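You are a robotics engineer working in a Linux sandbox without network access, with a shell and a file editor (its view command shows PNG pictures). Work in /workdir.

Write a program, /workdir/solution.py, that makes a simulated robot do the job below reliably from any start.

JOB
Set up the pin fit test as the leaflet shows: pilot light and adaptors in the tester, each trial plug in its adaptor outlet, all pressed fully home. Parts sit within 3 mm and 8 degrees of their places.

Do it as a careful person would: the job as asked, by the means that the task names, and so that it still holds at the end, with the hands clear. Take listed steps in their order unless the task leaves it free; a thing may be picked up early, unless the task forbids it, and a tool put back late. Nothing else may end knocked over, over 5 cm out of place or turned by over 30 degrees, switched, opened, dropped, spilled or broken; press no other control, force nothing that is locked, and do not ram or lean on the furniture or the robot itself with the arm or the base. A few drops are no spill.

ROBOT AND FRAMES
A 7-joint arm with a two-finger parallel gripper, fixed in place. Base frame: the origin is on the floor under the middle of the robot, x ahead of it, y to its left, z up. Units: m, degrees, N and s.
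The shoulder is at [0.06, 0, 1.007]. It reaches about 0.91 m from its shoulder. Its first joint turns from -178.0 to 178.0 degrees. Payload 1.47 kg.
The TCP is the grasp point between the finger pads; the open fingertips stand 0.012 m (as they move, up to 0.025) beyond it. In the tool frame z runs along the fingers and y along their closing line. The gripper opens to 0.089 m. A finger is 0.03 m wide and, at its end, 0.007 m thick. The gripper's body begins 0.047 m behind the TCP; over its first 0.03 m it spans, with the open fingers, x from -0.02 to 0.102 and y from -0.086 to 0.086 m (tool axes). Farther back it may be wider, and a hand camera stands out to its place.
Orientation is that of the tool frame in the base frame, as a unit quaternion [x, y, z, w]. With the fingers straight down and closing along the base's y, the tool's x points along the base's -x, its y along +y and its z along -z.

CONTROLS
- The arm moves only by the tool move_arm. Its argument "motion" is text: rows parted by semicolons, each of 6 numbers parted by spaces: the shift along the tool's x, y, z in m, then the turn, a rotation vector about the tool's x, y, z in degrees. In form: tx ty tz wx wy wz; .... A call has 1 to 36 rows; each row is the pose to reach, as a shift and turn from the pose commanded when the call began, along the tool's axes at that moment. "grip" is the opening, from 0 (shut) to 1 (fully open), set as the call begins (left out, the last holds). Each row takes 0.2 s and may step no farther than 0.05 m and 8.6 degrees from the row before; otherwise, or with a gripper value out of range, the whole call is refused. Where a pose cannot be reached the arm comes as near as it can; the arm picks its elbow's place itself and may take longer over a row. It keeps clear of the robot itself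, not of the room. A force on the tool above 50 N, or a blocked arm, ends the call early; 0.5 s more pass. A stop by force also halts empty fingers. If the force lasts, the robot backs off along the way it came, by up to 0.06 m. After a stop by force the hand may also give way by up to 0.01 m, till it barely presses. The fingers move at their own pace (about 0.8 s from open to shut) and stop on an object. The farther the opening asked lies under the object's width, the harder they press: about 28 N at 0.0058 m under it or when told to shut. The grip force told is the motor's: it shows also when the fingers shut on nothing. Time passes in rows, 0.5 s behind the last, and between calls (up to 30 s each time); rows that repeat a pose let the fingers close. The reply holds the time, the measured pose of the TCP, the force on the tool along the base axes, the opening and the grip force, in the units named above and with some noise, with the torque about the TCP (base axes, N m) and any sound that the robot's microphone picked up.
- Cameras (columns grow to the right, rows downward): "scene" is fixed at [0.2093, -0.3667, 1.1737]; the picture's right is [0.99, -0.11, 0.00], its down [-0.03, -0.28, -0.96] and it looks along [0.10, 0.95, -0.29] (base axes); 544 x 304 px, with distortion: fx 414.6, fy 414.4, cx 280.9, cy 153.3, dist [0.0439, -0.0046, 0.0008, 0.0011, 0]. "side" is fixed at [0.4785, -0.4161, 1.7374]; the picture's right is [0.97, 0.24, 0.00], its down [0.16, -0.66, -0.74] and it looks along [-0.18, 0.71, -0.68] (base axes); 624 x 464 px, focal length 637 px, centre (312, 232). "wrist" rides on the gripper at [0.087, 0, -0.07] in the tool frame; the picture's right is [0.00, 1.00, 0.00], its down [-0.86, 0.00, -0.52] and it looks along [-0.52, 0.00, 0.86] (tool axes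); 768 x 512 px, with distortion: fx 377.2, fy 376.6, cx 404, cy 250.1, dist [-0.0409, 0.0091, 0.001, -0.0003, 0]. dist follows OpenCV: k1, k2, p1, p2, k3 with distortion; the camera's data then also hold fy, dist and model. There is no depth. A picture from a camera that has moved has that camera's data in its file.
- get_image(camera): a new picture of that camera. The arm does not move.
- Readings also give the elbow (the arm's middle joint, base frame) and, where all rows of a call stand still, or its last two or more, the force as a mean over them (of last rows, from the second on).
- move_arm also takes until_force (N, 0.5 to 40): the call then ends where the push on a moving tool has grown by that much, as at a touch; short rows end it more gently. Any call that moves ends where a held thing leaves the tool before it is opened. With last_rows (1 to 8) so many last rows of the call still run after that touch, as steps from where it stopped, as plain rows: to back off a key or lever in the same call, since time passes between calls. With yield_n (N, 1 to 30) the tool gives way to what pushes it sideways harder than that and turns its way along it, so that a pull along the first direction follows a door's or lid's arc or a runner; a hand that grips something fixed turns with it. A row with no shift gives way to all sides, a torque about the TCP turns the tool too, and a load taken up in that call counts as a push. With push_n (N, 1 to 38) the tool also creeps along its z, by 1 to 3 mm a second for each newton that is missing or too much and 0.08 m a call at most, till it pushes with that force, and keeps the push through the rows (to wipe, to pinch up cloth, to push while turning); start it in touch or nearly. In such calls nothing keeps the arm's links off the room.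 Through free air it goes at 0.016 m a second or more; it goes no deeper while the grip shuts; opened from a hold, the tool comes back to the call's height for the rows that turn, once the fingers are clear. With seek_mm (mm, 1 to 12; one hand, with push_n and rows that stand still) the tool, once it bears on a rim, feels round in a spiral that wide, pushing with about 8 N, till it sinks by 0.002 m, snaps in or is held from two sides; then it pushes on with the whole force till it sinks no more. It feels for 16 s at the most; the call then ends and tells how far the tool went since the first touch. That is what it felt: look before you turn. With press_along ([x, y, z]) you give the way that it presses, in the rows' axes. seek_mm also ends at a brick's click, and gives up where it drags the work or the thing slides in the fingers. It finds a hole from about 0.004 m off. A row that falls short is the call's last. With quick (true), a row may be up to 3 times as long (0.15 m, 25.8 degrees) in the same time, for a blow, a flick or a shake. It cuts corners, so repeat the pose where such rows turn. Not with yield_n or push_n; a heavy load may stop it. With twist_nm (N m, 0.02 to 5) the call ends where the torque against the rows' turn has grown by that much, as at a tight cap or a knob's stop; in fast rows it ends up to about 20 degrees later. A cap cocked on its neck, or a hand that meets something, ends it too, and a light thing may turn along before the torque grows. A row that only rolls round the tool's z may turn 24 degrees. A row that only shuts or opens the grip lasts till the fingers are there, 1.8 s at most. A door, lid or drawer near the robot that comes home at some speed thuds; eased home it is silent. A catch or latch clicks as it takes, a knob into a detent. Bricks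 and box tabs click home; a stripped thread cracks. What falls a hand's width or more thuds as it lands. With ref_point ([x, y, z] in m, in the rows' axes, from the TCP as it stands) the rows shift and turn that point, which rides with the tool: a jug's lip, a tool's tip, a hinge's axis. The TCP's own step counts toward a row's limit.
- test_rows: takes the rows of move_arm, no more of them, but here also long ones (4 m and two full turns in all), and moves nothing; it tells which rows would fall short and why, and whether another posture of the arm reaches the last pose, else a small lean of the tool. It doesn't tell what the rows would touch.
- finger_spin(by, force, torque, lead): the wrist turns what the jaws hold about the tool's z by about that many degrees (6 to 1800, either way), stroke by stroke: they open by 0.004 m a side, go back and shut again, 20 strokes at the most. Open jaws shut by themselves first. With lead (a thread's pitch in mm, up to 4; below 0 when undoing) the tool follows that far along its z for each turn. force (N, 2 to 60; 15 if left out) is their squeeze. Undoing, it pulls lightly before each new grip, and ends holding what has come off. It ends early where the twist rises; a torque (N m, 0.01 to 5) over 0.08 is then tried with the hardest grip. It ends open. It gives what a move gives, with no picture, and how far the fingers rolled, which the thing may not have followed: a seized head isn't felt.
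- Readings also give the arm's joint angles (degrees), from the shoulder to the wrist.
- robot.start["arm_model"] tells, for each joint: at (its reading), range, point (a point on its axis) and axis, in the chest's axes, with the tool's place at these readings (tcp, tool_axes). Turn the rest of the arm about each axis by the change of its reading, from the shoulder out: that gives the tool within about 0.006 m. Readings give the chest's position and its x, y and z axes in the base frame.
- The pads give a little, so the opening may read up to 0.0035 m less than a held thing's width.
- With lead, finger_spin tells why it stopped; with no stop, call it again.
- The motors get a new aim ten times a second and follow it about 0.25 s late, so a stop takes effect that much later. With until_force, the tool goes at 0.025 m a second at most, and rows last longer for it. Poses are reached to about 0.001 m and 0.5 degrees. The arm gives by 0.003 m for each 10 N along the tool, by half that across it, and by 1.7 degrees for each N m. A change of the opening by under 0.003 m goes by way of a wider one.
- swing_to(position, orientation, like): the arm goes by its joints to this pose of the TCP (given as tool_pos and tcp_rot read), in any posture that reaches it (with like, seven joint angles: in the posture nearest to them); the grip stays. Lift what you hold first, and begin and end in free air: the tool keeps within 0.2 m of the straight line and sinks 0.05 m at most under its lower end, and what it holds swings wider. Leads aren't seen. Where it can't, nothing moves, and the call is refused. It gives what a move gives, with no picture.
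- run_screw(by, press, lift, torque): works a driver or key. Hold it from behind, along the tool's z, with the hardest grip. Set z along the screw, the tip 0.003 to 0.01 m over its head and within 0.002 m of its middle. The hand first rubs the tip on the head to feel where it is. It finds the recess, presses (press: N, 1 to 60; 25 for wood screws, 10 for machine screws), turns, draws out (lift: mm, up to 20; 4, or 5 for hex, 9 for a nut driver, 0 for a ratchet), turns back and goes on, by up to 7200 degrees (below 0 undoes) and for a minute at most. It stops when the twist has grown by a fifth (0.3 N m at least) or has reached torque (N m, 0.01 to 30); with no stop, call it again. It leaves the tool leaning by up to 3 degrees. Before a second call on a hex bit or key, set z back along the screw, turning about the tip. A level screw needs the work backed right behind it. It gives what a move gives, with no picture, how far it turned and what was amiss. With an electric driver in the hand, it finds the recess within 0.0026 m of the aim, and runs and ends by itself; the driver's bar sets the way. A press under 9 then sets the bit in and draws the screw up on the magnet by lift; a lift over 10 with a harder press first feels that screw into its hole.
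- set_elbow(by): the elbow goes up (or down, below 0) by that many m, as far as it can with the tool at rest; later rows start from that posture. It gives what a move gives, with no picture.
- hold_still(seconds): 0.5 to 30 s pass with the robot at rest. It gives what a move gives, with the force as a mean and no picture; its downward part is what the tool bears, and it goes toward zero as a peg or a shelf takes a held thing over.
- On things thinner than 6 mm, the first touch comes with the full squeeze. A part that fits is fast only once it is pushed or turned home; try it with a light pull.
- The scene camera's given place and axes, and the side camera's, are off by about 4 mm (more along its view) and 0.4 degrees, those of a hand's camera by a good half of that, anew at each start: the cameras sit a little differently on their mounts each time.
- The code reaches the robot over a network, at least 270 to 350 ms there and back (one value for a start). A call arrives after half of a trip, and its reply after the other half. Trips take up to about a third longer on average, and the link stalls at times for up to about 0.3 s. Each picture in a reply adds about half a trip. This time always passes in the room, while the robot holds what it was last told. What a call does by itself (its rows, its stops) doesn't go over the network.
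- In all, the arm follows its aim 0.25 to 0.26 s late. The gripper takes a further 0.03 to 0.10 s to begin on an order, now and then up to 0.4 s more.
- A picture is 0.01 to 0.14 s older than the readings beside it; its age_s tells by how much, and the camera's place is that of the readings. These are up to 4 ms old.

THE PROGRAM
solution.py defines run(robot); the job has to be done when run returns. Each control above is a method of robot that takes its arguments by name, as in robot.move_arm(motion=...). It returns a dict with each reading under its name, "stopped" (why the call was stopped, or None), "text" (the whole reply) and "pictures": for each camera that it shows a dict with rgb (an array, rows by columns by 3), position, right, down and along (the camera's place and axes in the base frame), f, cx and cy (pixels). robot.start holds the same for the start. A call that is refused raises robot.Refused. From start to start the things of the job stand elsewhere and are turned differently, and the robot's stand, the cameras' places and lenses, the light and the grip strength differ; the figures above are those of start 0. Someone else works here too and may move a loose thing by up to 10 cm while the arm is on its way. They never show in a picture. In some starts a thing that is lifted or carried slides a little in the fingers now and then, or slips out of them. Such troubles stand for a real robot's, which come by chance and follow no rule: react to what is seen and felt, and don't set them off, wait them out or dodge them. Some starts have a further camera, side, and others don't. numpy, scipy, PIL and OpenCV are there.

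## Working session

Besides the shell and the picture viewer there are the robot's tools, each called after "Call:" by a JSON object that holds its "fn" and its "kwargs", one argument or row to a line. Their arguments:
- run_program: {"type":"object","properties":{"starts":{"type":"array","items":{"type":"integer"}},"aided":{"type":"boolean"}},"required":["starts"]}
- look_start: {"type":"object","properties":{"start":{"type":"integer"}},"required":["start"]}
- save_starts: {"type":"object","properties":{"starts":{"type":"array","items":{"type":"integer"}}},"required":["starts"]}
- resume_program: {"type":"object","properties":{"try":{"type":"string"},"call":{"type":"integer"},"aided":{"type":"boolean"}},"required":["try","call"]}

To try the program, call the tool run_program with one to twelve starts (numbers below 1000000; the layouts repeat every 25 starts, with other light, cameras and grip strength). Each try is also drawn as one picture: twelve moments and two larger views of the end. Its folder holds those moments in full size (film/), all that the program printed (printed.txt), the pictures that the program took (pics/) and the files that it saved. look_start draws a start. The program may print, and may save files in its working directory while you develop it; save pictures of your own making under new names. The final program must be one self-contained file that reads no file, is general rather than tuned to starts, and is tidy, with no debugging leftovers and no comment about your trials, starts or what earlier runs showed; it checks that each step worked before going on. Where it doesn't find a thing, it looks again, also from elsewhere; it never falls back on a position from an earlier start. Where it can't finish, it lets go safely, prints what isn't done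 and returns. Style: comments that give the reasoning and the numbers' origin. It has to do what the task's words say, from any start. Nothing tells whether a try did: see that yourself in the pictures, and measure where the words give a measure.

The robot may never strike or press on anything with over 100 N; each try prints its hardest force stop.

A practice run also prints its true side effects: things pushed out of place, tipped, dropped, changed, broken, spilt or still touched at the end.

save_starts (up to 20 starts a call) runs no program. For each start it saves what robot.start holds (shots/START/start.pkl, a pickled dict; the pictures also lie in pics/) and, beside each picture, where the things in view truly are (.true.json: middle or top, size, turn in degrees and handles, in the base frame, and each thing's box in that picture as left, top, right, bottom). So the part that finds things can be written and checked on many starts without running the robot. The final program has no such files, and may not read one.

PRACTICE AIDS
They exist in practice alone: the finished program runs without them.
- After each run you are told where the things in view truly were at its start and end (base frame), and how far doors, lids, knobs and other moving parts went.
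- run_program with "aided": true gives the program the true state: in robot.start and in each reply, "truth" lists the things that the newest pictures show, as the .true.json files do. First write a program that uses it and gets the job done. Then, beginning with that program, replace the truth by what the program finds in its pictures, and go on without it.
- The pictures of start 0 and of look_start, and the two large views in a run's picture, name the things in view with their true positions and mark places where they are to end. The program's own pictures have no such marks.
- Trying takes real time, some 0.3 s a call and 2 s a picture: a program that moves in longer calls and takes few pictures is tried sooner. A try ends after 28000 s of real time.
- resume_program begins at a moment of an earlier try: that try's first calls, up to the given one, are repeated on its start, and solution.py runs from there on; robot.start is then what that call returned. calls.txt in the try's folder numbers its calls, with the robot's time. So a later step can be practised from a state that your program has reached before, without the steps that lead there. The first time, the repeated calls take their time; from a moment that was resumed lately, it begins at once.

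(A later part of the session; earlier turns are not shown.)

```bash
cd /workdir; cat src/60_parts.py
```

```text
# ---------------------------------------------------------------- finding the parts

def ramp(value, zero, one):
    return np.clip((value - zero) / (one - zero), 0, 1)


def likeness(rgb, colour):
    """How well each pixel's colour suits a part, from 0 to 1."""
    hue, saturation, value = np.moveaxis(cv2.cvtColor(np.maximum(rgb, 1e-3).astype(np.float32), cv2.COLOR_RGB2HSV), -1, 0)
    if colour == "white":
        return ramp(saturation, 0.42, 0.25) * ramp(value, 60, 120) * np.maximum(ramp(saturation, 0.24, 0.14), ramp(np.abs(hue - 165), 35, 55))
    if colour == "black":
        return ramp(value, 150, 70) * ramp(saturation * value, 38, 22) * np.maximum(ramp(saturation, 0.2, 0.12), ramp(np.abs(hue - 155), 30, 50))
    middle, width, least = HUES[colour]
    return ramp(np.abs((hue - middle + 180) % 360 - 180), width + 8, width) * ramp(saturation, least - 0.15, least + 0.05) * ramp(value, 10, 25)


HUES = {"red": (0, 9, 0.5), "orange": (28, 9, 0.65), "yellow": (49, 7, 0.62), "green": (139, 13, 0.43), "blue": (216, 10, 0.55)}


def edge_tensor(rgb, blur=1.0):
    """Gradient products (xx, xy, yy) summed over the colours. The root evens out light and dark places."""
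    image = cv2.GaussianBlur(16 * np.sqrt(np.maximum(rgb, 0) + 4), (0, 0), blur)
    dx, dy = cv2.Sobel(image, -1, 1, 0, ksize=1) / 2, cv2.Sobel(image, -1, 0, 1, ksize=1) / 2
    return np.stack([(dx * dx).mean(-1), (dx * dy).mean(-1), (dy * dy).mean(-1)], -1)


def edge_strength(tensor, normal):
    """The gradient across an edge of this normal, less that along it."""
    x, y = normal[..., 0], normal[..., 1]
    crossing = tensor[..., 0] * x * x + 2 * tensor[..., 1] * x * y + tensor[..., 2] * y * y
    return np.sqrt(np.maximum(crossing - 3 * (tensor[..., 0] + tensor[..., 2] - crossing), 0))


def evidence(view, colour):
    """A view's edge tensor and likeness to a colour, as one four-channel image."""
    if "edges" not in view.maps:
        view.maps["edges"] = edge_tensor(view.rgb)
    if colour not in view.maps:
        view.maps[colour] = likeness(cv2.GaussianBlur(view.rgb, (0, 0), 0.7), colour)
    return np.dstack([view.maps["edges"], view.maps[colour]])


# Where a part's middle can be: over the table, whose edges run 35 mm outside the board's front and right side.
SPACE = np.stack(np.meshgrid(np.arange(-410, 310, 4), np.arange(-198, 150, 4), np.arange(TABLE_Z + 7, 34, 4), indexing="ij"), -1) * MM
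HEADROOM = (GROUND + LEAFLET + PACKS).gap_to_points(SPACE)
OPEN_SPACE = HEADROOM > 6 * MM
CLOTH = Boxes.spanning(*[(*patch, TABLE_Z - 1, TABLE_Z) for patch in (
    (-1500, -260, -192, 900), (-260, 295, -192, -155), (260, 295, -155, 900), (-260, 260, 55, 900))])
BACKDROPS = {"black": CLOTH, "white": LEAFLET + TESTER, "yellow": PACKS, "blue": PACKS}


def votes(view, shape, colour, kit):
    """For each cell of OPEN_SPACE that the view sees: how much of a ball there, as thick as the part, has its colour."""
    if "cells" not in view.maps:
        points = carry(kit, SPACE[OPEN_SPACE])
        pixels = view.project(points).astype(np.float32)
        seen = view.sees(pixels)
        seen[seen] = ~(TESTER + LEAFLET).at(kit).hide(view.eye, points[seen])
        view.maps["cells"] = pixels[seen], (view.focal[0] / ((points[seen] - view.eye) @ view.frame[:3, 2])).astype(np.float32), seen
    pixels, scale, seen = view.maps["cells"]
    # A colour tells less where the scene behind the cell has it too.
    eye = carry(inverse(kit), view.eye).astype(np.float32)
    usual = BACKDROPS.get(colour, Boxes()).hide(eye, eye + 2 * (SPACE[OPEN_SPACE][seen].astype(np.float32) - eye))
    like = evidence(view, colour)[..., 3]
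    if colour == "black":
        # The cloth is nearly as dark, but has light dashes all over; the slots' rims are thinner than those.
        grey = cv2.medianBlur(np.clip(view.rgb.mean(-1), 0, 255).astype(np.uint8), 5)
        dashes = ramp(np.log((grey + 10.0) / (cv2.morphologyEx(grey, cv2.MORPH_OPEN, np.ones((11, 11))) + 10.0)), 0.1, 0.3)
        like = like * (1 - cv2.dilate(dashes, np.ones((7, 7))))
    sums, clear = cv2.integral((like * view.clear).astype(np.float32), sdepth=cv2.CV_32F), cv2.integral(view.clear, sdepth=cv2.CV_32F)
    half = (scale * (9 if shape is ADAPTOR else 6) * MM)[:, None]
    corners = [(np.clip(pixels + 0.5 + half * [x, y], 0, view.clear.shape[::-1]), x * y) for x in (-1, 1) for y in (-1, 1)]
    share = sum(sign * sample(sums, at) for at, sign in corners) / np.maximum(sum(sign * sample(clear, at) for at, sign in corners), 1)
    return np.log(0.1 + np.clip(share, 0, 1) ** 2 * np.where(usual, 0.4, 1)) - np.log(0.1), seen


def spot(shape, colour, views, kit, taken, count):
    """The places, outside the boxes `taken`, where most views show the colour: a list of (strength, place)."""
    total, sights = np.zeros((2, OPEN_SPACE.sum()), np.float32)
    for view in views:
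        vote, seen = votes(view, shape, colour, kit)
        total[seen] += vote
        sights += seen
    volume = np.zeros(OPEN_SPACE.shape, np.float32)
    volume[OPEN_SPACE] = total / (sights + 0.7) / np.log(11)
    volume = ndimage.gaussian_filter(volume * (HEADROOM > (11 if shape is ADAPTOR else 6) * MM), 1, mode="constant")
    places, strengths = carry(kit, SPACE[volume > 0.15]), volume[volume > 0.15]
    strengths[taken.gap_to_points(places) < 6 * MM] = 0
    found = []
    while len(found) < count and strengths.max(initial=0) > 0:
        # The middle of the strong cells round the strongest is nearer the part's middle than that cell is.
        apart = np.linalg.norm(places - places[strengths.argmax()], axis=1)
        weights = np.maximum(strengths - 0.8 * strengths.max(), 0) * (apart < 0.035)
        found.append((strengths.max(), np.average(places, 0, weights)))
        strengths[(apart < 0.015) | (np.linalg.norm(places - found[-1][1], axis=1) < 0.03)] = 0
    return found


def facing_frame(centre, eye):
    z = unit(eye - centre)
    x = unit(np.cross(UP + [1e-3, 0, 0], z))
    return pose(np.c_[x, np.cross(z, x), z], centre)


def all_turns(shape):
    """Orientations some 13 degrees apart; those that look alike are there once."""
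    if shape is PILOT:
        rolls, ups = [0.0], ball(300)
    else:
        rolls, ups = np.arange(0, 180, 13.85), ball(260)
        ups = ups[ups[:, 2] > -0.1] if shape is ADAPTOR else ups
    frames = np.array([facing_frame(np.zeros(3), up)[:3, :3] for up in ups])
    return (frames[:, None] @ about("z", np.array(rolls))).reshape(-1, 3, 3)


def search(shape, colour, views, centre, reach=0.015, keep=16):
    """Try every orientation and place near a centre against the views' edges and colours: the best poses."""
    cell, fine, sectors = 3 * MM, 5, 8
    turns, half = all_turns(shape), int(np.ceil(1.3 * reach / cell))
    size = half + 19  # a part reaches 19 cells from its middle at the most
    axis = (np.arange((2 * size + 1) * fine) - size * fine - fine // 2) * cell / fine
    steps = np.arange(-int(reach / cell), int(reach / cell) + 1) * cell
    shifts = np.stack(np.meshgrid(steps, steps, steps), -1).reshape(-1, 3)
    shifts = shifts[np.linalg.norm(shifts, axis=1) < 1.25 * reach]
    total = np.zeros((len(turns), len(shifts)), np.float32)
    for view in views:
        frame, span = facing_frame(centre, view.eye), np.linalg.norm(view.eye - centre)
        rgb, seen = plane_picture(view, frame, axis, axis)
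        tensor, like = edge_tensor(rgb, 1.2), likeness(rgb, colour)
        seen = cv2.erode(seen.astype(np.uint8), np.ones((7, 7)))
        layers = []
        for angle in np.arange(sectors) * np.pi / sectors:
            strength = edge_strength(tensor, np.array([np.cos(angle), np.sin(angle)], np.float32))
            layers.append(cv2.dilate(strength / (strength + 3), np.ones((5, 5))) - 0.35)
        layers += [1.5 * (like - 0.7), 0.6 * (0.5 - like)]  # for points inside the outline, and just outside it
        layers = np.array([(cv2.blur(layer * seen, (fine, fine)) * 40)[fine // 2::fine, fine // 2::fine] for layer in layers]).astype(np.int8)
        windows = np.lib.stride_tricks.sliding_window_view(layers, (2 * half + 1,) * 2, (1, 2))
        local = frame[:3, :3].T @ turns
        points, out, kind, _ = (table[(local[:, 2] @ Shape.SIDES.T).argmax(1)] for table in shape.sketches)
        normal = out @ np.swapaxes(local, 1, 2)
        sector = np.round(np.arctan2(normal[..., 1], normal[..., 0]) * sectors / np.pi).astype(int) % sectors
        core = np.broadcast_to(shape.core[:16], (len(turns), 16, 3))
        rim = np.argsort(kind != RIM, 1, kind="stable")[:, :20:2, None]
        points = np.concatenate([points, core, np.take_along_axis(points + 4 * MM * out, rim, 1)], 1)
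        layer = np.concatenate([sector, np.full(core.shape[:2], sectors), np.full(rim.shape[:2], sectors + 1)], 1)
        points = (points - shape.middle) @ np.swapaxes(local, 1, 2)
        at = np.clip(np.round(points[..., :2] / (1 - points[..., 2:] / span) / cell).astype(int), -19, 19) + 19
        response = np.zeros((len(turns),) + windows.shape[-2:], np.int16)
        for k in range(layer.shape[1]):
            response += windows[layer[:, k], at[:, k, 1], at[:, k, 0]]
        moved = np.clip(np.round(shifts @ frame[:3, :2] / cell).astype(int), -half, half) + half
        total += response[:, moved[:, 1], moved[:, 0]]
    best, score = total.argmax(1), total.max(1)
    poses = pose(turns, centre + shifts[best]) @ pose(at=-shape.middle)
    chosen = []
    while len(chosen) < keep:
        chosen.append(score.argmax())
        score[unlike(shape, poses, poses[chosen[-1]]) < 7 * MM] = -np.inf
    return poses[chosen]


def unlike(shape, poses, other):
    """How far apart poses are, as the way that the body's farthest point would go."""
    probes = shape.middle + (np.array([[0, 0, 0.025], [0, 0, -0.025]]) if shape is PILOT else 0.025 * np.r_[np.eye(3), -np.eye(3)])
    twins = other @ pose(at=shape.middle) @ pose(HALF_TURNS[:4 if shape is ADAPTOR else 2]) @ pose(at=-shape.middle)
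    return np.linalg.norm(carry(poses, probes)[..., None, :, :] - carry(twins, probes), axis=-1).max(-1).min(-1)


TRUST = np.array([1.0, 0.25, 0.5, 1.0])  # by kind: folds are rounded and shine, blades mirror what is round them


def match_edges(shape, colour, view, poses, reach, hiders, count=80, kinds=(RIM, CREASE, PIN, MARK)):
    """Look across each edge of the posed shape, up to `reach`, for the edge in the picture.

    Returns points, outward directions, kinds, weights (0 where unseen), offsets to the edges found, and their clarity."""
    at, out, kind, length = shape.contour(carry(inverse(poses), view.eye), count, kinds)
    at, out = carry(poses, at), out @ np.swapaxes(poses[:, :3, :3], 1, 2)
    pixels = view.project(at)
    step = view.project(at + MM * out) - pixels
    places = np.linspace(-1.15, 1.15, 17) * reach
    profile = sample(evidence(view, colour), pixels[..., None, :] + (places / MM)[:, None] * step[..., None, :])
    strength = edge_strength(profile, unit(step)[..., None, :])
    # The outline has the part's colour 1 mm inside it.
    inside = profile[..., np.maximum(np.arange(17) - max(1, round(MM / (places[1] - places[0]))), 0), 3]
    clarity = strength / (strength + 3) * np.where((kind == RIM)[..., None], 0.35 + 0.65 * inside, 1)
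    crest = (strength >= np.roll(strength, 1, -1)) & (strength >= np.roll(strength, -1, -1))
    k = (clarity * crest * (1 - 0.4 * (places / reach) ** 2))[..., 1:-1].argmax(-1)[..., None] + 1
    offset = peak(np.take_along_axis(strength, k + np.arange(-1, 2), -1), places[7:10])[0] + places[k[..., 0]]
    seen = view.sees(pixels + step) & view.sees(pixels - step) & ~hiders.hide(view.eye, at)
    weight = seen * length[:, None] / MM * np.linalg.norm(step, axis=-1) * TRUST[kind]  # in pixels of edge
    return at, out, kind, weight, offset, np.take_along_axis(clarity * crest, k, -1)[..., 0]


def refine(shape, colour, views, poses, reaches, hiders, count=80, stiffness=None):
    """Pull poses onto the edges in the views. `stiffness` (6 x 6, base axes, about the middle) holds them to where they began."""
    gone = np.zeros((len(poses), 6))
    hold = np.diag([1, 1, 1, 4e-4, 4e-4, 4e-4]) * 2.0
    for reach in reaches:
        middle = carry(poses, shape.middle)
        found = [match_edges(shape, colour, view, poses, reach * MM, hiders, count) for view in views]
        at, out, _, weight, offset, clarity = (np.concatenate(column, 1) for column in zip(*found))
        slope = np.concatenate([out, np.cross(at - middle[:, None], out)], -1)
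        step = np.zeros_like(gone)
        for scale in (0.8, 0.5, 0.3):
            miss = offset - (slope @ step[..., None])[..., 0]
            pull = np.swapaxes(slope * (weight * clarity ** 2 / (1 + (miss / (scale * reach * MM)) ** 2) ** 2)[..., None], 1, 2)
            prior = np.zeros((6, 6)) if stiffness is None else stiffness
            step = np.linalg.solve(pull @ slope + hold + prior, pull @ offset[..., None] - prior @ gone[..., None])[..., 0]
        gone += step
        poses = pose(spin(step[:, 3:]), middle + step[:, :3]) @ shifted(poses, -middle)
    return poses


def support(shape, colour, views, poses, hiders, kinds=(RIM, CREASE, PIN, MARK), count=120):
    """For each pose and view: the share of its edges that are found in place, and how many pixels of edge are in sight."""
    shares, sights = [], []
    for view in views:
        _, _, _, weight, offset, clarity = match_edges(shape, colour, view, poses, 1.6 * MM, hiders, count, kinds)
        sights.append(weight.sum(1))
        shares.append((weight * clarity * np.exp(-0.5 * (offset / (0.6 * MM)) ** 2)).sum(1) / np.maximum(sights[-1], 1e-9))
    return np.array(shares).T, np.array(sights).T


def filled(shape, colour, views, poses, hiders):
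    """For each pose and view: how well the body's inside has the part's colour (nan where it is out of sight)."""
    points, out = carry(poses, shape.core), []
    for view in views:
        pixels = view.project(points)
        seen = view.sees(pixels) & ~hiders.hide(view.eye, points)
        like = sample(evidence(view, colour), pixels)[..., 3]
        out.append(np.where(seen.sum(1) > 5, (like * seen).sum(1) / np.maximum(seen.sum(1), 1), np.nan))
    return np.array(out).T


def sunk(shape, poses, kit):
    """How deep the posed parts reach into board, rests, tester or table; below 0 they hover by that much."""
    points = carry(inverse(kit) @ poses, shape.skin[::2])
    return np.where(HOLES.gap_to_points(points) < 0, 0, -GROUND.gap_to_points(points)).max(-1)


def pick_twin(shape, colour, views, guess, kit, hiders):
    """Of the poses in which the body looks the same, the one whose blades and slots are seen and have room.

    Also returns its lead over the best one that differs, in pixels of edge."""
    poses = guess @ shape.twins
    share, sight = support(shape, colour, views, poses, hiders, (PIN, MARK), 60)
    # A fifth of any outline finds an edge by chance.
    score = ((share - 0.2) * sight).sum(1) - 8 * np.maximum(sunk(shape, poses, kit) / MM - 2, 0)
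    best = score.argmax()
    rivals = score[np.abs(turn_between(poses, poses[best]) - (90 if shape is PILOT else 180)) < 70]
    return poses[best], score[best] - rivals.max(initial=-np.inf)


def best_views(views, place, hiders, count):
    """The views that show a place best: near, clear of fingers, and from different sides."""
    ring = place + 0.02 * ball(14)
    worth = np.array([np.mean(view.sees(view.project(ring)) & ~hiders.hide(view.eye, ring)) ** 2
                      / max(np.linalg.norm(view.eye - place), 0.15) for view in views])
    sides, chosen = np.array([view.eye - place for view in views]), []
    while len(chosen) < count and worth.max() > 0.5:
        chosen.append(views[worth.argmax()])
        worth = worth * ramp(angle_between(sides, sides[worth.argmax()]), 0, 40)
    return chosen


def merit(shape, colour, views, poses, hiders):
    """How well poses explain the views: the share of edges found, marked down where the inside is the wrong colour."""
    share, sight = support(shape, colour, views, poses, hiders)
    share = share * (0.5 + 0.5 * ramp(np.nan_to_num(filled(shape, colour, views, poses, hiders), nan=0.5), 0.1, 0.6))
    return (share * sight).sum(1) / (sight.sum(1) + 20)


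def fit_near(shape, colour, views, place, kit, hiders):
    """The pose near a place that suits the views best, and its merit."""
    views = best_views(views, place, hiders, 4)
    if len(views) < 2:
        return 0.0, None
    poses = search(shape, colour, views, place, 0.021 if shape is ADAPTOR else 0.015)
    poses = refine(shape, colour, views, poses, (4, 4, 3, 2), hiders, 50)
    poses = poses[np.argsort(-merit(shape, colour, views, poses, hiders))[:3]]
    poses = np.array([pick_twin(shape, colour, views, guess, kit, hiders)[0] for guess in poses])
    poses = refine(shape, colour, views, poses, (2, 1.5), hiders)
    score = merit(shape, colour, views, poses, hiders) * ramp(sunk(shape, poses, kit), 12 * MM, 3 * MM)
    return score.max(), poses[score.argmax()]
```

```bash
cd /workdir; cat src/75_plan.py dev/collect.py dev/lib.py dev/t17.py dev/t15.py
```

```text
# ---------------------------------------------------------------- planning holds

class Holds:
    """The ways to hold a shape between two opposite faces, as tool frames in the part's frame.

    jaws: (closing direction, width in mm). Holds of one family differ only in where the pads lie on the faces."""

    def __init__(self, shape, jaws, across=(-10, -5, 0, 5, 10)):
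        rows = []
        for axis, width in jaws:
            width, first = width * MM, unit(np.cross(axis, UP if abs(axis[2]) < 0.5 else [1.0, 0, 0]))
            plane = np.stack(np.meshgrid(*[np.arange(-35, 36, 1.5) * MM] * 2), -1).reshape(-1, 2) @ [first, np.cross(axis, first)]
            face = shape.middle + plane
            face = face[np.all([np.min([shape.depth(planes, face + side * (width / 2 - 0.3 * MM) * axis)
                                        for planes in shape.planes], 0) < 0 for side in (-1, 1)], 0)]
            turns = np.array([np.c_[side * first, side * axis, np.cross(first, axis)] @ about("y", angle)
                              for side in (-1, 1) for angle in np.arange(0, 360, 7.5)])
            tips = np.array([(x, 0, z) for x in across for z in range(-10, 23, 4)]) * MM
            frames = (pose(turns, face.mean(0))[:, None] @ pose(at=tips - [0, 0, fingertip(width)])).reshape(-1, 4, 4)
            family = np.repeat(np.arange(len(turns)), len(tips)) + 1000 * len(rows)
            local = carry(inverse(frames), face)
            touch = (np.abs(local[..., 0]) < 14 * MM) & (np.abs(local[..., 2] - fingertip(width) + 20 * MM) < 19 * MM)
            count = np.maximum(touch.sum(1), 1)
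            centre = touch @ face / count[:, None]
            # Friction resists pivoting by the spread of the patch that the pads cover; the push home acts along the blades.
            spread = np.sqrt((touch * np.sum((face - centre[:, None]) ** 2, -1)).sum(1) / count)
            lever = np.abs(np.cross(centre, UP) @ axis)
            keep = np.nonzero(spread > 3.6 * MM)[0]
            keep = keep[(fingers(width + 3 * MM).clearance(frames[keep], shape.solid) > 0.5 * MM)
                        & (palm(width).clearance(frames[keep], shape.solid) > 4 * MM)]
            flaw = np.maximum(0, 7 * MM - spread) / (2.5 * MM) + 0.4 * lever / np.maximum(spread, MM) + 0.01 * np.abs(
                carry(inverse(frames), shape.middle)[:, 0]) / MM
            rows.append((frames[keep], np.full(len(keep), width), family[keep], flaw[keep]))
        self.frames, self.width, self.family, self.flaw = (np.concatenate(column) for column in zip(*rows))


@functools.cache
def holds_of(shape):
    x, y, z = np.eye(3)
    if shape is PILOT:
        return Holds(shape, [(about("z", angle) @ x, 27.8) for angle in range(0, 180, 15)], (-10, -5, 0, 5, 10))
    if shape is ADAPTOR:
        return Holds(shape, [(x, 35.9), (y, 65.8), (z, ADAPTOR_TOP)], range(-24, 25, 6))
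    return Holds(shape, [(x, 27.3), (y, 15.7)], range(-16, 17, 4))


def way_out(tools):
    """The steepest direction in which open fingers slide off what stands between them."""
    closing = tools[..., :3, 1]
    return unit(UP - closing[..., 2:] * closing)


class Stop:
    """A place where a part is taken or left, and the hand's tool frame, opening and postures there."""

    def __init__(self, place, tool, opening, joints, above, joints_above, short):
        self.place, self.tool, self.opening, self.joints = place, tool, opening, joints
        self.above, self.joints_above, self.short = above, joints_above, short


class Planner:
    """Chooses the hold for one part, and a place on the way if no one hold will do."""

    LEAST_ROOM = 1.2 * MM  # twice the error of a part's place
    SPARE = 2.5 * MM       # between each open finger and the part, at the least
    RISE = 0.045           # lifts any part clear of the rests and the tester

    def __init__(self, arm, shape, kit, fixed, loose):
        self.arm, self.shape, self.kit, self.fixed, self.loose = arm, shape, kit, fixed, loose
        self.holds = holds_of(shape)

    def room(self, tools, width, spare):
        """Room round the hand. Loose parts get 1.5 mm more, as they topple, and the palm 4 mm more."""
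        jaws = fingers(width + 2 * spare, width)
        room = jaws.clearance(tools, self.fixed, 8 * MM)
        i = np.nonzero(room > 0)[0]
        room[i] = np.minimum(room[i], jaws.clearance(tools[i], self.loose, 10 * MM) - 1.5 * MM)
        i = np.nonzero(room > 0)[0]
        room[i] = np.minimum(room[i], palm(width + 2 * spare).clearance(tools[i], self.fixed + self.loose, 12 * MM) - 4 * MM)
        return room

    def rate(self, place, among, shorts=(0,)):
        """What each hold costs with the part at a place; in an outlet the hand may stop short by one of `shorts`."""
        holds, tools = self.holds, place @ self.holds.frames
        cost, short = np.full(len(tools), np.inf), np.zeros(len(tools))
        among = among & (tools[:, 2, 2] < -0.1) & (np.abs(tools[:, 2, 1]) < 0.85)
        for width, lift in itertools.product(np.unique(holds.width[among]), shorts):
            i = np.nonzero(among & (holds.width == width) & np.isinf(cost))[0]
            room = self.room(shifted(tools[i], lift * UP), width, self.SPARE)
            i, room = i[room > self.LEAST_ROOM], room[room > self.LEAST_ROOM]
            cost[i], short[i] = np.maximum(0, 4.5 * MM - room) / (4 * MM) + lift / (8 * MM), lift
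        # One hold of each family stands for all of it in the test of reach.
        free = np.nonzero(np.isfinite(cost))[0]
        free = free[np.argsort(cost[free] + holds.flaw[free])]
        _, first, member = np.unique(holds.family[free], return_index=True, return_inverse=True)
        cost[free] += 0.7 * self.arm.kin.solve(tools[free[first]])[1][member]
        return cost, short

    def stop(self, place, hold, width, short=0.0):
        """Work out one hold at one place in full; None if the arm or the way out doesn't allow it."""
        tool = shifted(place @ hold, short * UP)
        path = shifted(tool, np.linspace(0, self.RISE, 7)[:, None] * way_out(tool))
        joints, strain = self.arm.kin.solve(tool)
        raised, reached = self.arm.kin.follow(path[-1:], joints)
        if not (np.isfinite(strain[0]) and reached[0] and np.isfinite(self.arm.kin.strain(raised)[0])):
            return None
        if self.arm.room(joints, Boxes(), self.fixed + self.loose)[0] < 0.01:
            return None
        # The fingers open as wide as they can without coming nearer to anything than they have to.
        rooms = {spare: self.room(path, width, spare).min() for spare in (7 * MM, 5.5 * MM, 4 * MM, self.SPARE)}
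        spare = max(rooms, key=lambda spare: min(rooms[spare], spare - MM))
        own = palm(width).clearance(path, self.shape.solid.at(shifted(place, short * UP))).min()
        if rooms[spare] < 0.5 * self.LEAST_ROOM or own < 3 * MM:
            return None
        return Stop(place, tool, width + 2 * spare, joints[0], path[-1], raised[0], short)

    def best(self, cost, start, end, short):
        """The cheapest hold that works out at both places: (its cost, width, both stops)."""
        tried = []
        for i in np.argsort(cost)[:300]:
            if np.isinf(cost[i]) or len(tried) > 24:
                break
            if tried.count(self.holds.family[i]) < 2:
                tried.append(self.holds.family[i])
                hold, width = self.holds.frames[i], self.holds.width[i]
                take = self.stop(start, hold, width)
                leave = take and self.stop(end, hold, width, short[i])
                if leave:
                    return cost[i], width, take, leave
        return np.inf, None, None, None

    def rate_outlet(self, place, among):
        """As rate, for plugging in: an upright hand pushes straightest, and the camera should see the blades."""
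        cost, short = self.rate(place, among, np.array([0, 2, 4, 6]) * MM)
        cost += 1.2 * (1 + self.holds.frames[:, 2, 2]) + 0.5 * self.holds.flaw
        if self.shape is PILOT:
            cost += np.maximum(0, 65 - angle_between(carry(self.holds.frames, CAMERA_SEAT), UP)) / 20
        return cost, short

    def waysides(self):
        """Where a part can wait to be taken anew: upright in a rest's hole, or lying on a free patch of the board."""
        places = [(self.kit @ pose(about("z", turn), np.array([x, y, REST_Z]) * MM), True)
                  for x, y in REST_HOLES for turn in (0, 180)]
        lying = [about("y", 90), about("y", -90)] if self.shape is ADAPTOR else [about("x", 90), about("y", 90)]
        spots = np.array([(x, y, BOARD_Z) for x in range(-135, 136, 15) for y in (-125, -105, -85)]
                         + [(x, y, BOARD_Z) for x in (-133, 133, -235, 235) for y in (-60, -30, 0)]) * MM
        for rot in lying + [about("x", 180)] * (self.shape is ADAPTOR):
            foot = np.r_[(rot @ self.shape.middle)[:2], (self.shape.body.corners() @ rot[2]).min()]
            for yaw in range(0, 360, 30):
                poses = self.kit @ pose(about("z", yaw), spots) @ pose(rot, -foot)
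                room = self.shape.solid.clearance(poses, (RAISED + LEAFLET).at(self.kit) + self.loose, 0.05)
                on_board = (np.abs(carry(inverse(self.kit) @ poses, self.shape.body.corners())[..., :2] - [0, -0.05]) < [0.26, 0.11]).all((1, 2))
                i = np.argmax(room * on_board)
                if room[i] * on_board[i] > 6 * MM:
                    places.append((poses[i], False))
        return [(place, hole) for place, hole in places if self.shape.solid.clearance(place, self.loose)[0] > 6 * MM]

    def few(self, cost, each=3):
        """The cheapest few holds of each family."""
        order = np.lexsort((cost, self.holds.family))
        rank = np.arange(len(order)) - np.searchsorted(self.holds.family[order], self.holds.family[order])
        return np.isin(np.arange(len(cost)), order[rank < each]) & np.isfinite(cost)

    def plan(self, start, goals, patience=3.0):
        """The next move: (cost of the whole way, kind of its end, width, both stops), or None.

        A straight move is taken unless its cost is over `patience` and a way with a halt is cheaper."""
        anyhow = np.ones(len(self.holds.flaw), bool)
        taking = self.rate(start, anyhow)[0] + self.holds.flaw
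        plans = []
        for goal in goals:
            ending, short = self.rate_outlet(goal, np.isfinite(taking))
            plans.append((*self.best(taking + ending, start, goal, short), "outlet"))
        if min(plan[0] for plan in plans) > patience and np.isfinite(taking).any():
            ending = np.min([self.rate_outlet(goal, anyhow)[0] for goal in goals], 0) + self.holds.flaw
            first, second = self.few(taking), self.few(ending)
            for place, hole in self.waysides():
                leaving = taking + self.rate(place, first)[0] + hole * 0.6 * (1 + self.holds.frames[:, 2, 2])
                if leaving.min() < min(plan[0] for plan in plans) + 8:
                    # With no way on from there yet, a place where the part lies freer may still open one.
                    onward = min((ending + self.rate(place, second)[0]).min(), 12 - 2 * place[2, 2])
                    if leaving.min() + onward + 1 < min(plan[0] for plan in plans):
                        plans.append((*self.best(leaving + onward + 1, start, place, 0 * leaving), "hole" if hole else "board"))
        plan = min(plans, key=lambda plan: plan[0])
        return plan if np.isfinite(plan[0]) else None


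import pickle, time
SURVEY=[((0,-18),-90,55,0.24),((0,-18),180,55,0.24),((-280,-70),-135,55,0.28),((-280,-70),90,75,0.28),((-230,-80),-30,55,0.28),
        ((0,-120),90,70,0.26),((0,-18),0,55,0.24),((210,-80),-150,55,0.28),((250,-70),100,70,0.28),((250,-70),-45,55,0.28)]
def run(robot):
    arm=Arm(robot); eye=Eye(arm); log=[]; last={}
    gi=robot.get_image
    def get_image(**k):
        r=gi(**k); last['r']=r; return r
    robot.get_image=get_image
    truth={t['name']:t for t in robot.start['truth']}
    def keep(tag,v):
        if v is None: print('no view',tag); return
        r=last['r']; truth.update({t['name']:t for t in r['truth']})
        log.append(dict(tag=tag,pic=r['pictures']['wrist'],gap=v.gap,truth=r['truth'],q=arm.joints,time=arm.reply['time']))
    t0=time.time()
    score,kit=max((spot_tester(View(p)) for p in robot.start['pictures'].values()),key=lambda f:f[0])
    views=[]
    for k,(xy,h,e,span) in enumerate(SURVEY):
        obs=(GROUND+LEAFLET+FENCE+ANY_PARTS).at(kit)
        wish=kit[:3,:3]@bearing(h,e)
        v=eye.look(carry(kit,np.r_[xy,-20]*MM),span if k else 0.3,lambda d:angle_between(d,wish)/12,obs,LEAFLET.at(kit)); keep('survey',v)
        if v is None: continue
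        views.append(v)
        if k==0:
            score,kit=spot_tester(v); kit,_,n=fit_tester([v],kit,eye.slip,free_camera=False)
    kit,eye.slip,n=fit_tester(views,kit,eye.slip)
    print('kit',kit[:3,3].round(4),n,'seat',(eye.seat@eye.slip)[:3,3].round(4),'%.0f'%(time.time()-t0))
    obs=(GROUND+LEAFLET+FENCE+ANY_PARTS).at(kit)
    names=[n for n in truth if any(k in n for k in ('trial','adaptor','pilot'))]
    for n in sorted(names,key=lambda n:-carry(inverse(kit),truth[n]['centre'])[0]):
        got=[]
        for k in range(3):
            c=np.array(truth[n]['centre'])
            def dislike(d):
                rise=np.degrees(np.arcsin(d[:,2])); cost=np.abs(rise-(32 if 'pilot' in n else 45))/12
                for g in got: cost=cost+np.maximum(0,80-angle_between(d,g))/15
                return cost
            v=eye.look(c,0.19,dislike,obs,(GROUND+LEAFLET).at(kit)); keep(n,v)
            if v is not None: got.append(unit(v.eye-c))
    for l in log: l['pic']['rgb']=cv2.imencode('.png',l['pic']['rgb'])[1]
    pickle.dump(dict(log=log,kit=kit,slip=eye.slip,seat=eye.seat,start={k:v for k,v in robot.start.items() if k!='pictures'}),open('log.pkl','wb'))
    print('real %.0f'%(time.time()-t0))
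import glob,pickle,time,sys,json,os
for f in sorted(glob.glob('/workdir/src/*.py')): exec(compile(open(f).read(),f,'exec'))
sys.path.insert(0,'/workdir/dev')
from mont import mont,crop
np.set_printoptions(suppress=True,precision=4,linewidth=170)
def rect(v,B,z,x0,x1,y0,y1,s):
    X,Y=np.meshgrid(np.arange(x0,x1,s),np.arange(y1,y0,-s))
    P=np.stack([X,Y,np.full_like(X,z)],-1)*MM@B[:3,:3].T+B[:3,3]
    uv=v.project(P).astype(np.float32)
    return np.clip(cv2.remap(v.rgb,uv[...,0],uv[...,1],cv2.INTER_CUBIC),0,255).astype(np.uint8)
def grid(im,x0,x1,y0,y1,s,step=10,lab=20):
    im=im.copy()
    for x in np.arange(np.ceil(x0/step)*step,x1,step):
        for y in np.arange(np.ceil(y0/step)*step,y1,step):
            cv2.circle(im,(int(round((x-x0)/s)),int(round((y1-y)/s))),1,(255,0,255),-1)
    for x in np.arange(np.ceil(x0/lab)*lab,x1,lab): cv2.putText(im,'%d'%x,(int((x-x0)/s)-10,12),0,0.4,(255,255,0),1)
    for y in np.arange(np.ceil(y0/lab)*lab,y1,lab): cv2.putText(im,'%d'%y,(0,int((y1-y)/s)+4),0,0.4,(255,255,0),1)
    return im
def load(path):
    D=pickle.load(open(path,'rb'))
    class Fake: pass
    e=Eye.__new__(Eye); e.seat=D['seat']; e.slip=D['slip']
    for l in D['log']:
        l['pic']['rgb']=cv2.imdecode(l['pic']['rgb'],1); l['view']=e.view_of(l['pic'],l['gap'])
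    D['eye']=e
    return D
def truekit(D):
    k=D['kit']; yaw=round(np.degrees(np.arctan2(k[1,0],k[0,0]))/45)*45
    R=about('z',yaw); p=k[:3,3]@R
    p=np.array([np.round((p[0]-0.04)/0.05)*0.05+0.04,np.round((p[1]-0.010)/0.05)*0.05+0.0102,0.7983])
    return pose(R,R@p)
def truths(D):
    out={}
    T=truekit(D); fix=D['kit']@inverse(T)
    for l in [D['start']]+D['log']:
        for t in l['truth']:
            if any(k in t['name'] for k in ('trial','adaptor','pilot')):
                out[t['name']]=dict(t,c=carry(fix,np.array(t['centre'])))
    return out
def cut(v,c,half=0.05,size=400):
    uv=v.project(c); r=half*v.focal[0]/((c-v.eye)@v.frame[:3,2])
    s=size/(2*r)
    M=np.array([[s,0,size/2-s*uv[0]],[0,s,size/2-s*uv[1]]])
    return np.clip(cv2.warpAffine(v.rgb,M,(size,size),flags=cv2.INTER_CUBIC),0,255).astype(np.uint8),M
def tile(ims,n):
    ims=list(ims)
    while len(ims)%n: ims.append(np.zeros_like(ims[0]))
    return np.vstack([np.hstack(ims[i:i+n]) for i in range(0,len(ims),n)])
def save(name,im): cv2.imwrite('/workdir/v/'+name+'.png',im[...,::-1])
NAMES={'orange pilot light':('orange',PILOT),'white twin adaptor':('white',ADAPTOR),'black twin adaptor':('black',ADAPTOR),
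 'blue trial plug':('blue',PLUG),'green trial plug':('green',PLUG),'yellow trial plug':('yellow',PLUG),'red trial plug':('red',PLUG)}
def overlay(v,shape,P,half=0.045,size=300,c=None):
    c=carry(P,shape.middle) if c is None else c
    im,M=cut(v,c,half,size)
    at,out,kind,_=shape.contour(carry(inverse(P),v.eye)[None],160)
    uv=v.project(carry(P,at[0]))@M[:,:2].T+M[:,2]
    for p,k in zip(uv,kind[0]): cv2.circle(im,(int(round(p[0]*4)),int(round(p[1]*4))),3,[(255,0,255),(0,255,255),(255,255,0),(0,255,0)][k],-1,cv2.LINE_AA,2)
    return im
def box_centre(shape):
    c=shape.solid.corners(); return (c.min(0)+c.max(0))/2
def logs(s): return load(sorted(glob.glob(f'/workdir/runs/0[01]*_start{s}/log.pkl'))[-1])
exec(open('/workdir/dev/lib.py').read())
t0=time.time(); print([len(holds_of(s).flaw) for s in (PLUG,ADAPTOR,PILOT)],time.time()-t0)
def goal_of(col,K):
    x={'orange':0,'white':-1,'blue':-1,'yellow':-1}.get(col,1)*66; y=-18+(34 if col in('blue','green') else 0); z=0 if col in ('orange','white','black') else ADAPTOR_TOP
    g=K@pose(at=np.array([x,y,z])*MM)
    return [g] if col in ('white','black') else [g,g@pose(about('z',180))]
class FA(Arm):
    def __init__(s,st): s.kin=Kinematics(st); s.joints=np.array(st['joint angles'])
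for s in map(int,sys.argv[1].split(',')):
    D=logs(s); F=pickle.load(open(f'dev/fit{s}.pkl','rb')); K=D['kit']; arm=FA(D['start']); fixed=(GROUND+LEAFLET+PACKS+FENCE).at(K); done=[]
    for n,(col,shape) in NAMES.items():
        loose=Boxes()
        for m,(c2,s2) in NAMES.items():
            if m!=n and m not in done: loose=loose+s2.solid.at(F[m])
        for it in range(4):
            t0=time.time(); pl=Planner(arm,shape,K,fixed,loose).plan(F[n],goal_of(col,K))
            if pl is None: print(s,col,'NO PLAN',carry(inverse(K),F[n][:3,3])*1e3,angle_between(F[n][:3,2],UP)); break
            c,w,a,b,kind=pl
            print(s,'%-6s'%col,'tilt %3.0f'%angle_between(F[n][:3,2],UP),kind,'cost %.1f w %.0f'%(c,w*1e3),'lean %.0f cam%+.1f spare %.1f -> lean %.0f cam%+.1f spare %.1f short %.0f'%(angle_between(a.tool[:3,2],-UP),a.tool[2,0],(a.opening-w)*500,angle_between(b.tool[:3,2],-UP),b.tool[2,0],(b.opening-w)*500,b.short*1e3),'%.0fs'%(time.time()-t0),flush=True)
            F[n]=b.place
            if kind=='outlet': break
        done.append(n); fixed=fixed+shape.body.at(goal_of(col,K)[0])
exec(open('/workdir/dev/lib.py').read())
for s in map(int,sys.argv[1].split(',')):
    D=logs(s); F=pickle.load(open(f'dev/fit{s}.pkl','rb')); K=D['kit']; hid=(RAISED+LEAFLET).at(K)
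    vs=[l['view'] for l in D['log'] if l['tag']=='survey']; t0=time.time(); txt=''
    for n,(col,shape) in NAMES.items():
        txt+=' | '+col[:3]
        for a,c in spot(shape,col,vs,K,Boxes(),6 if col=='black' else 3 if col=='white' else 2):
            sc,P=fit_near(shape,col,vs,c,K,hid)
            if P is None: txt+=' -'; continue
            d=unlike(shape,P,F[n])*1e3
            flip='F' if shape is ADAPTOR and turn_between(P,F[n])>20 else ''
            txt+=' %d'%(sc*100)+('*%.0f'%d+flip if d<6 else '')
    print(s,'%.0fs'%(time.time()-t0),txt,flush=True)
```

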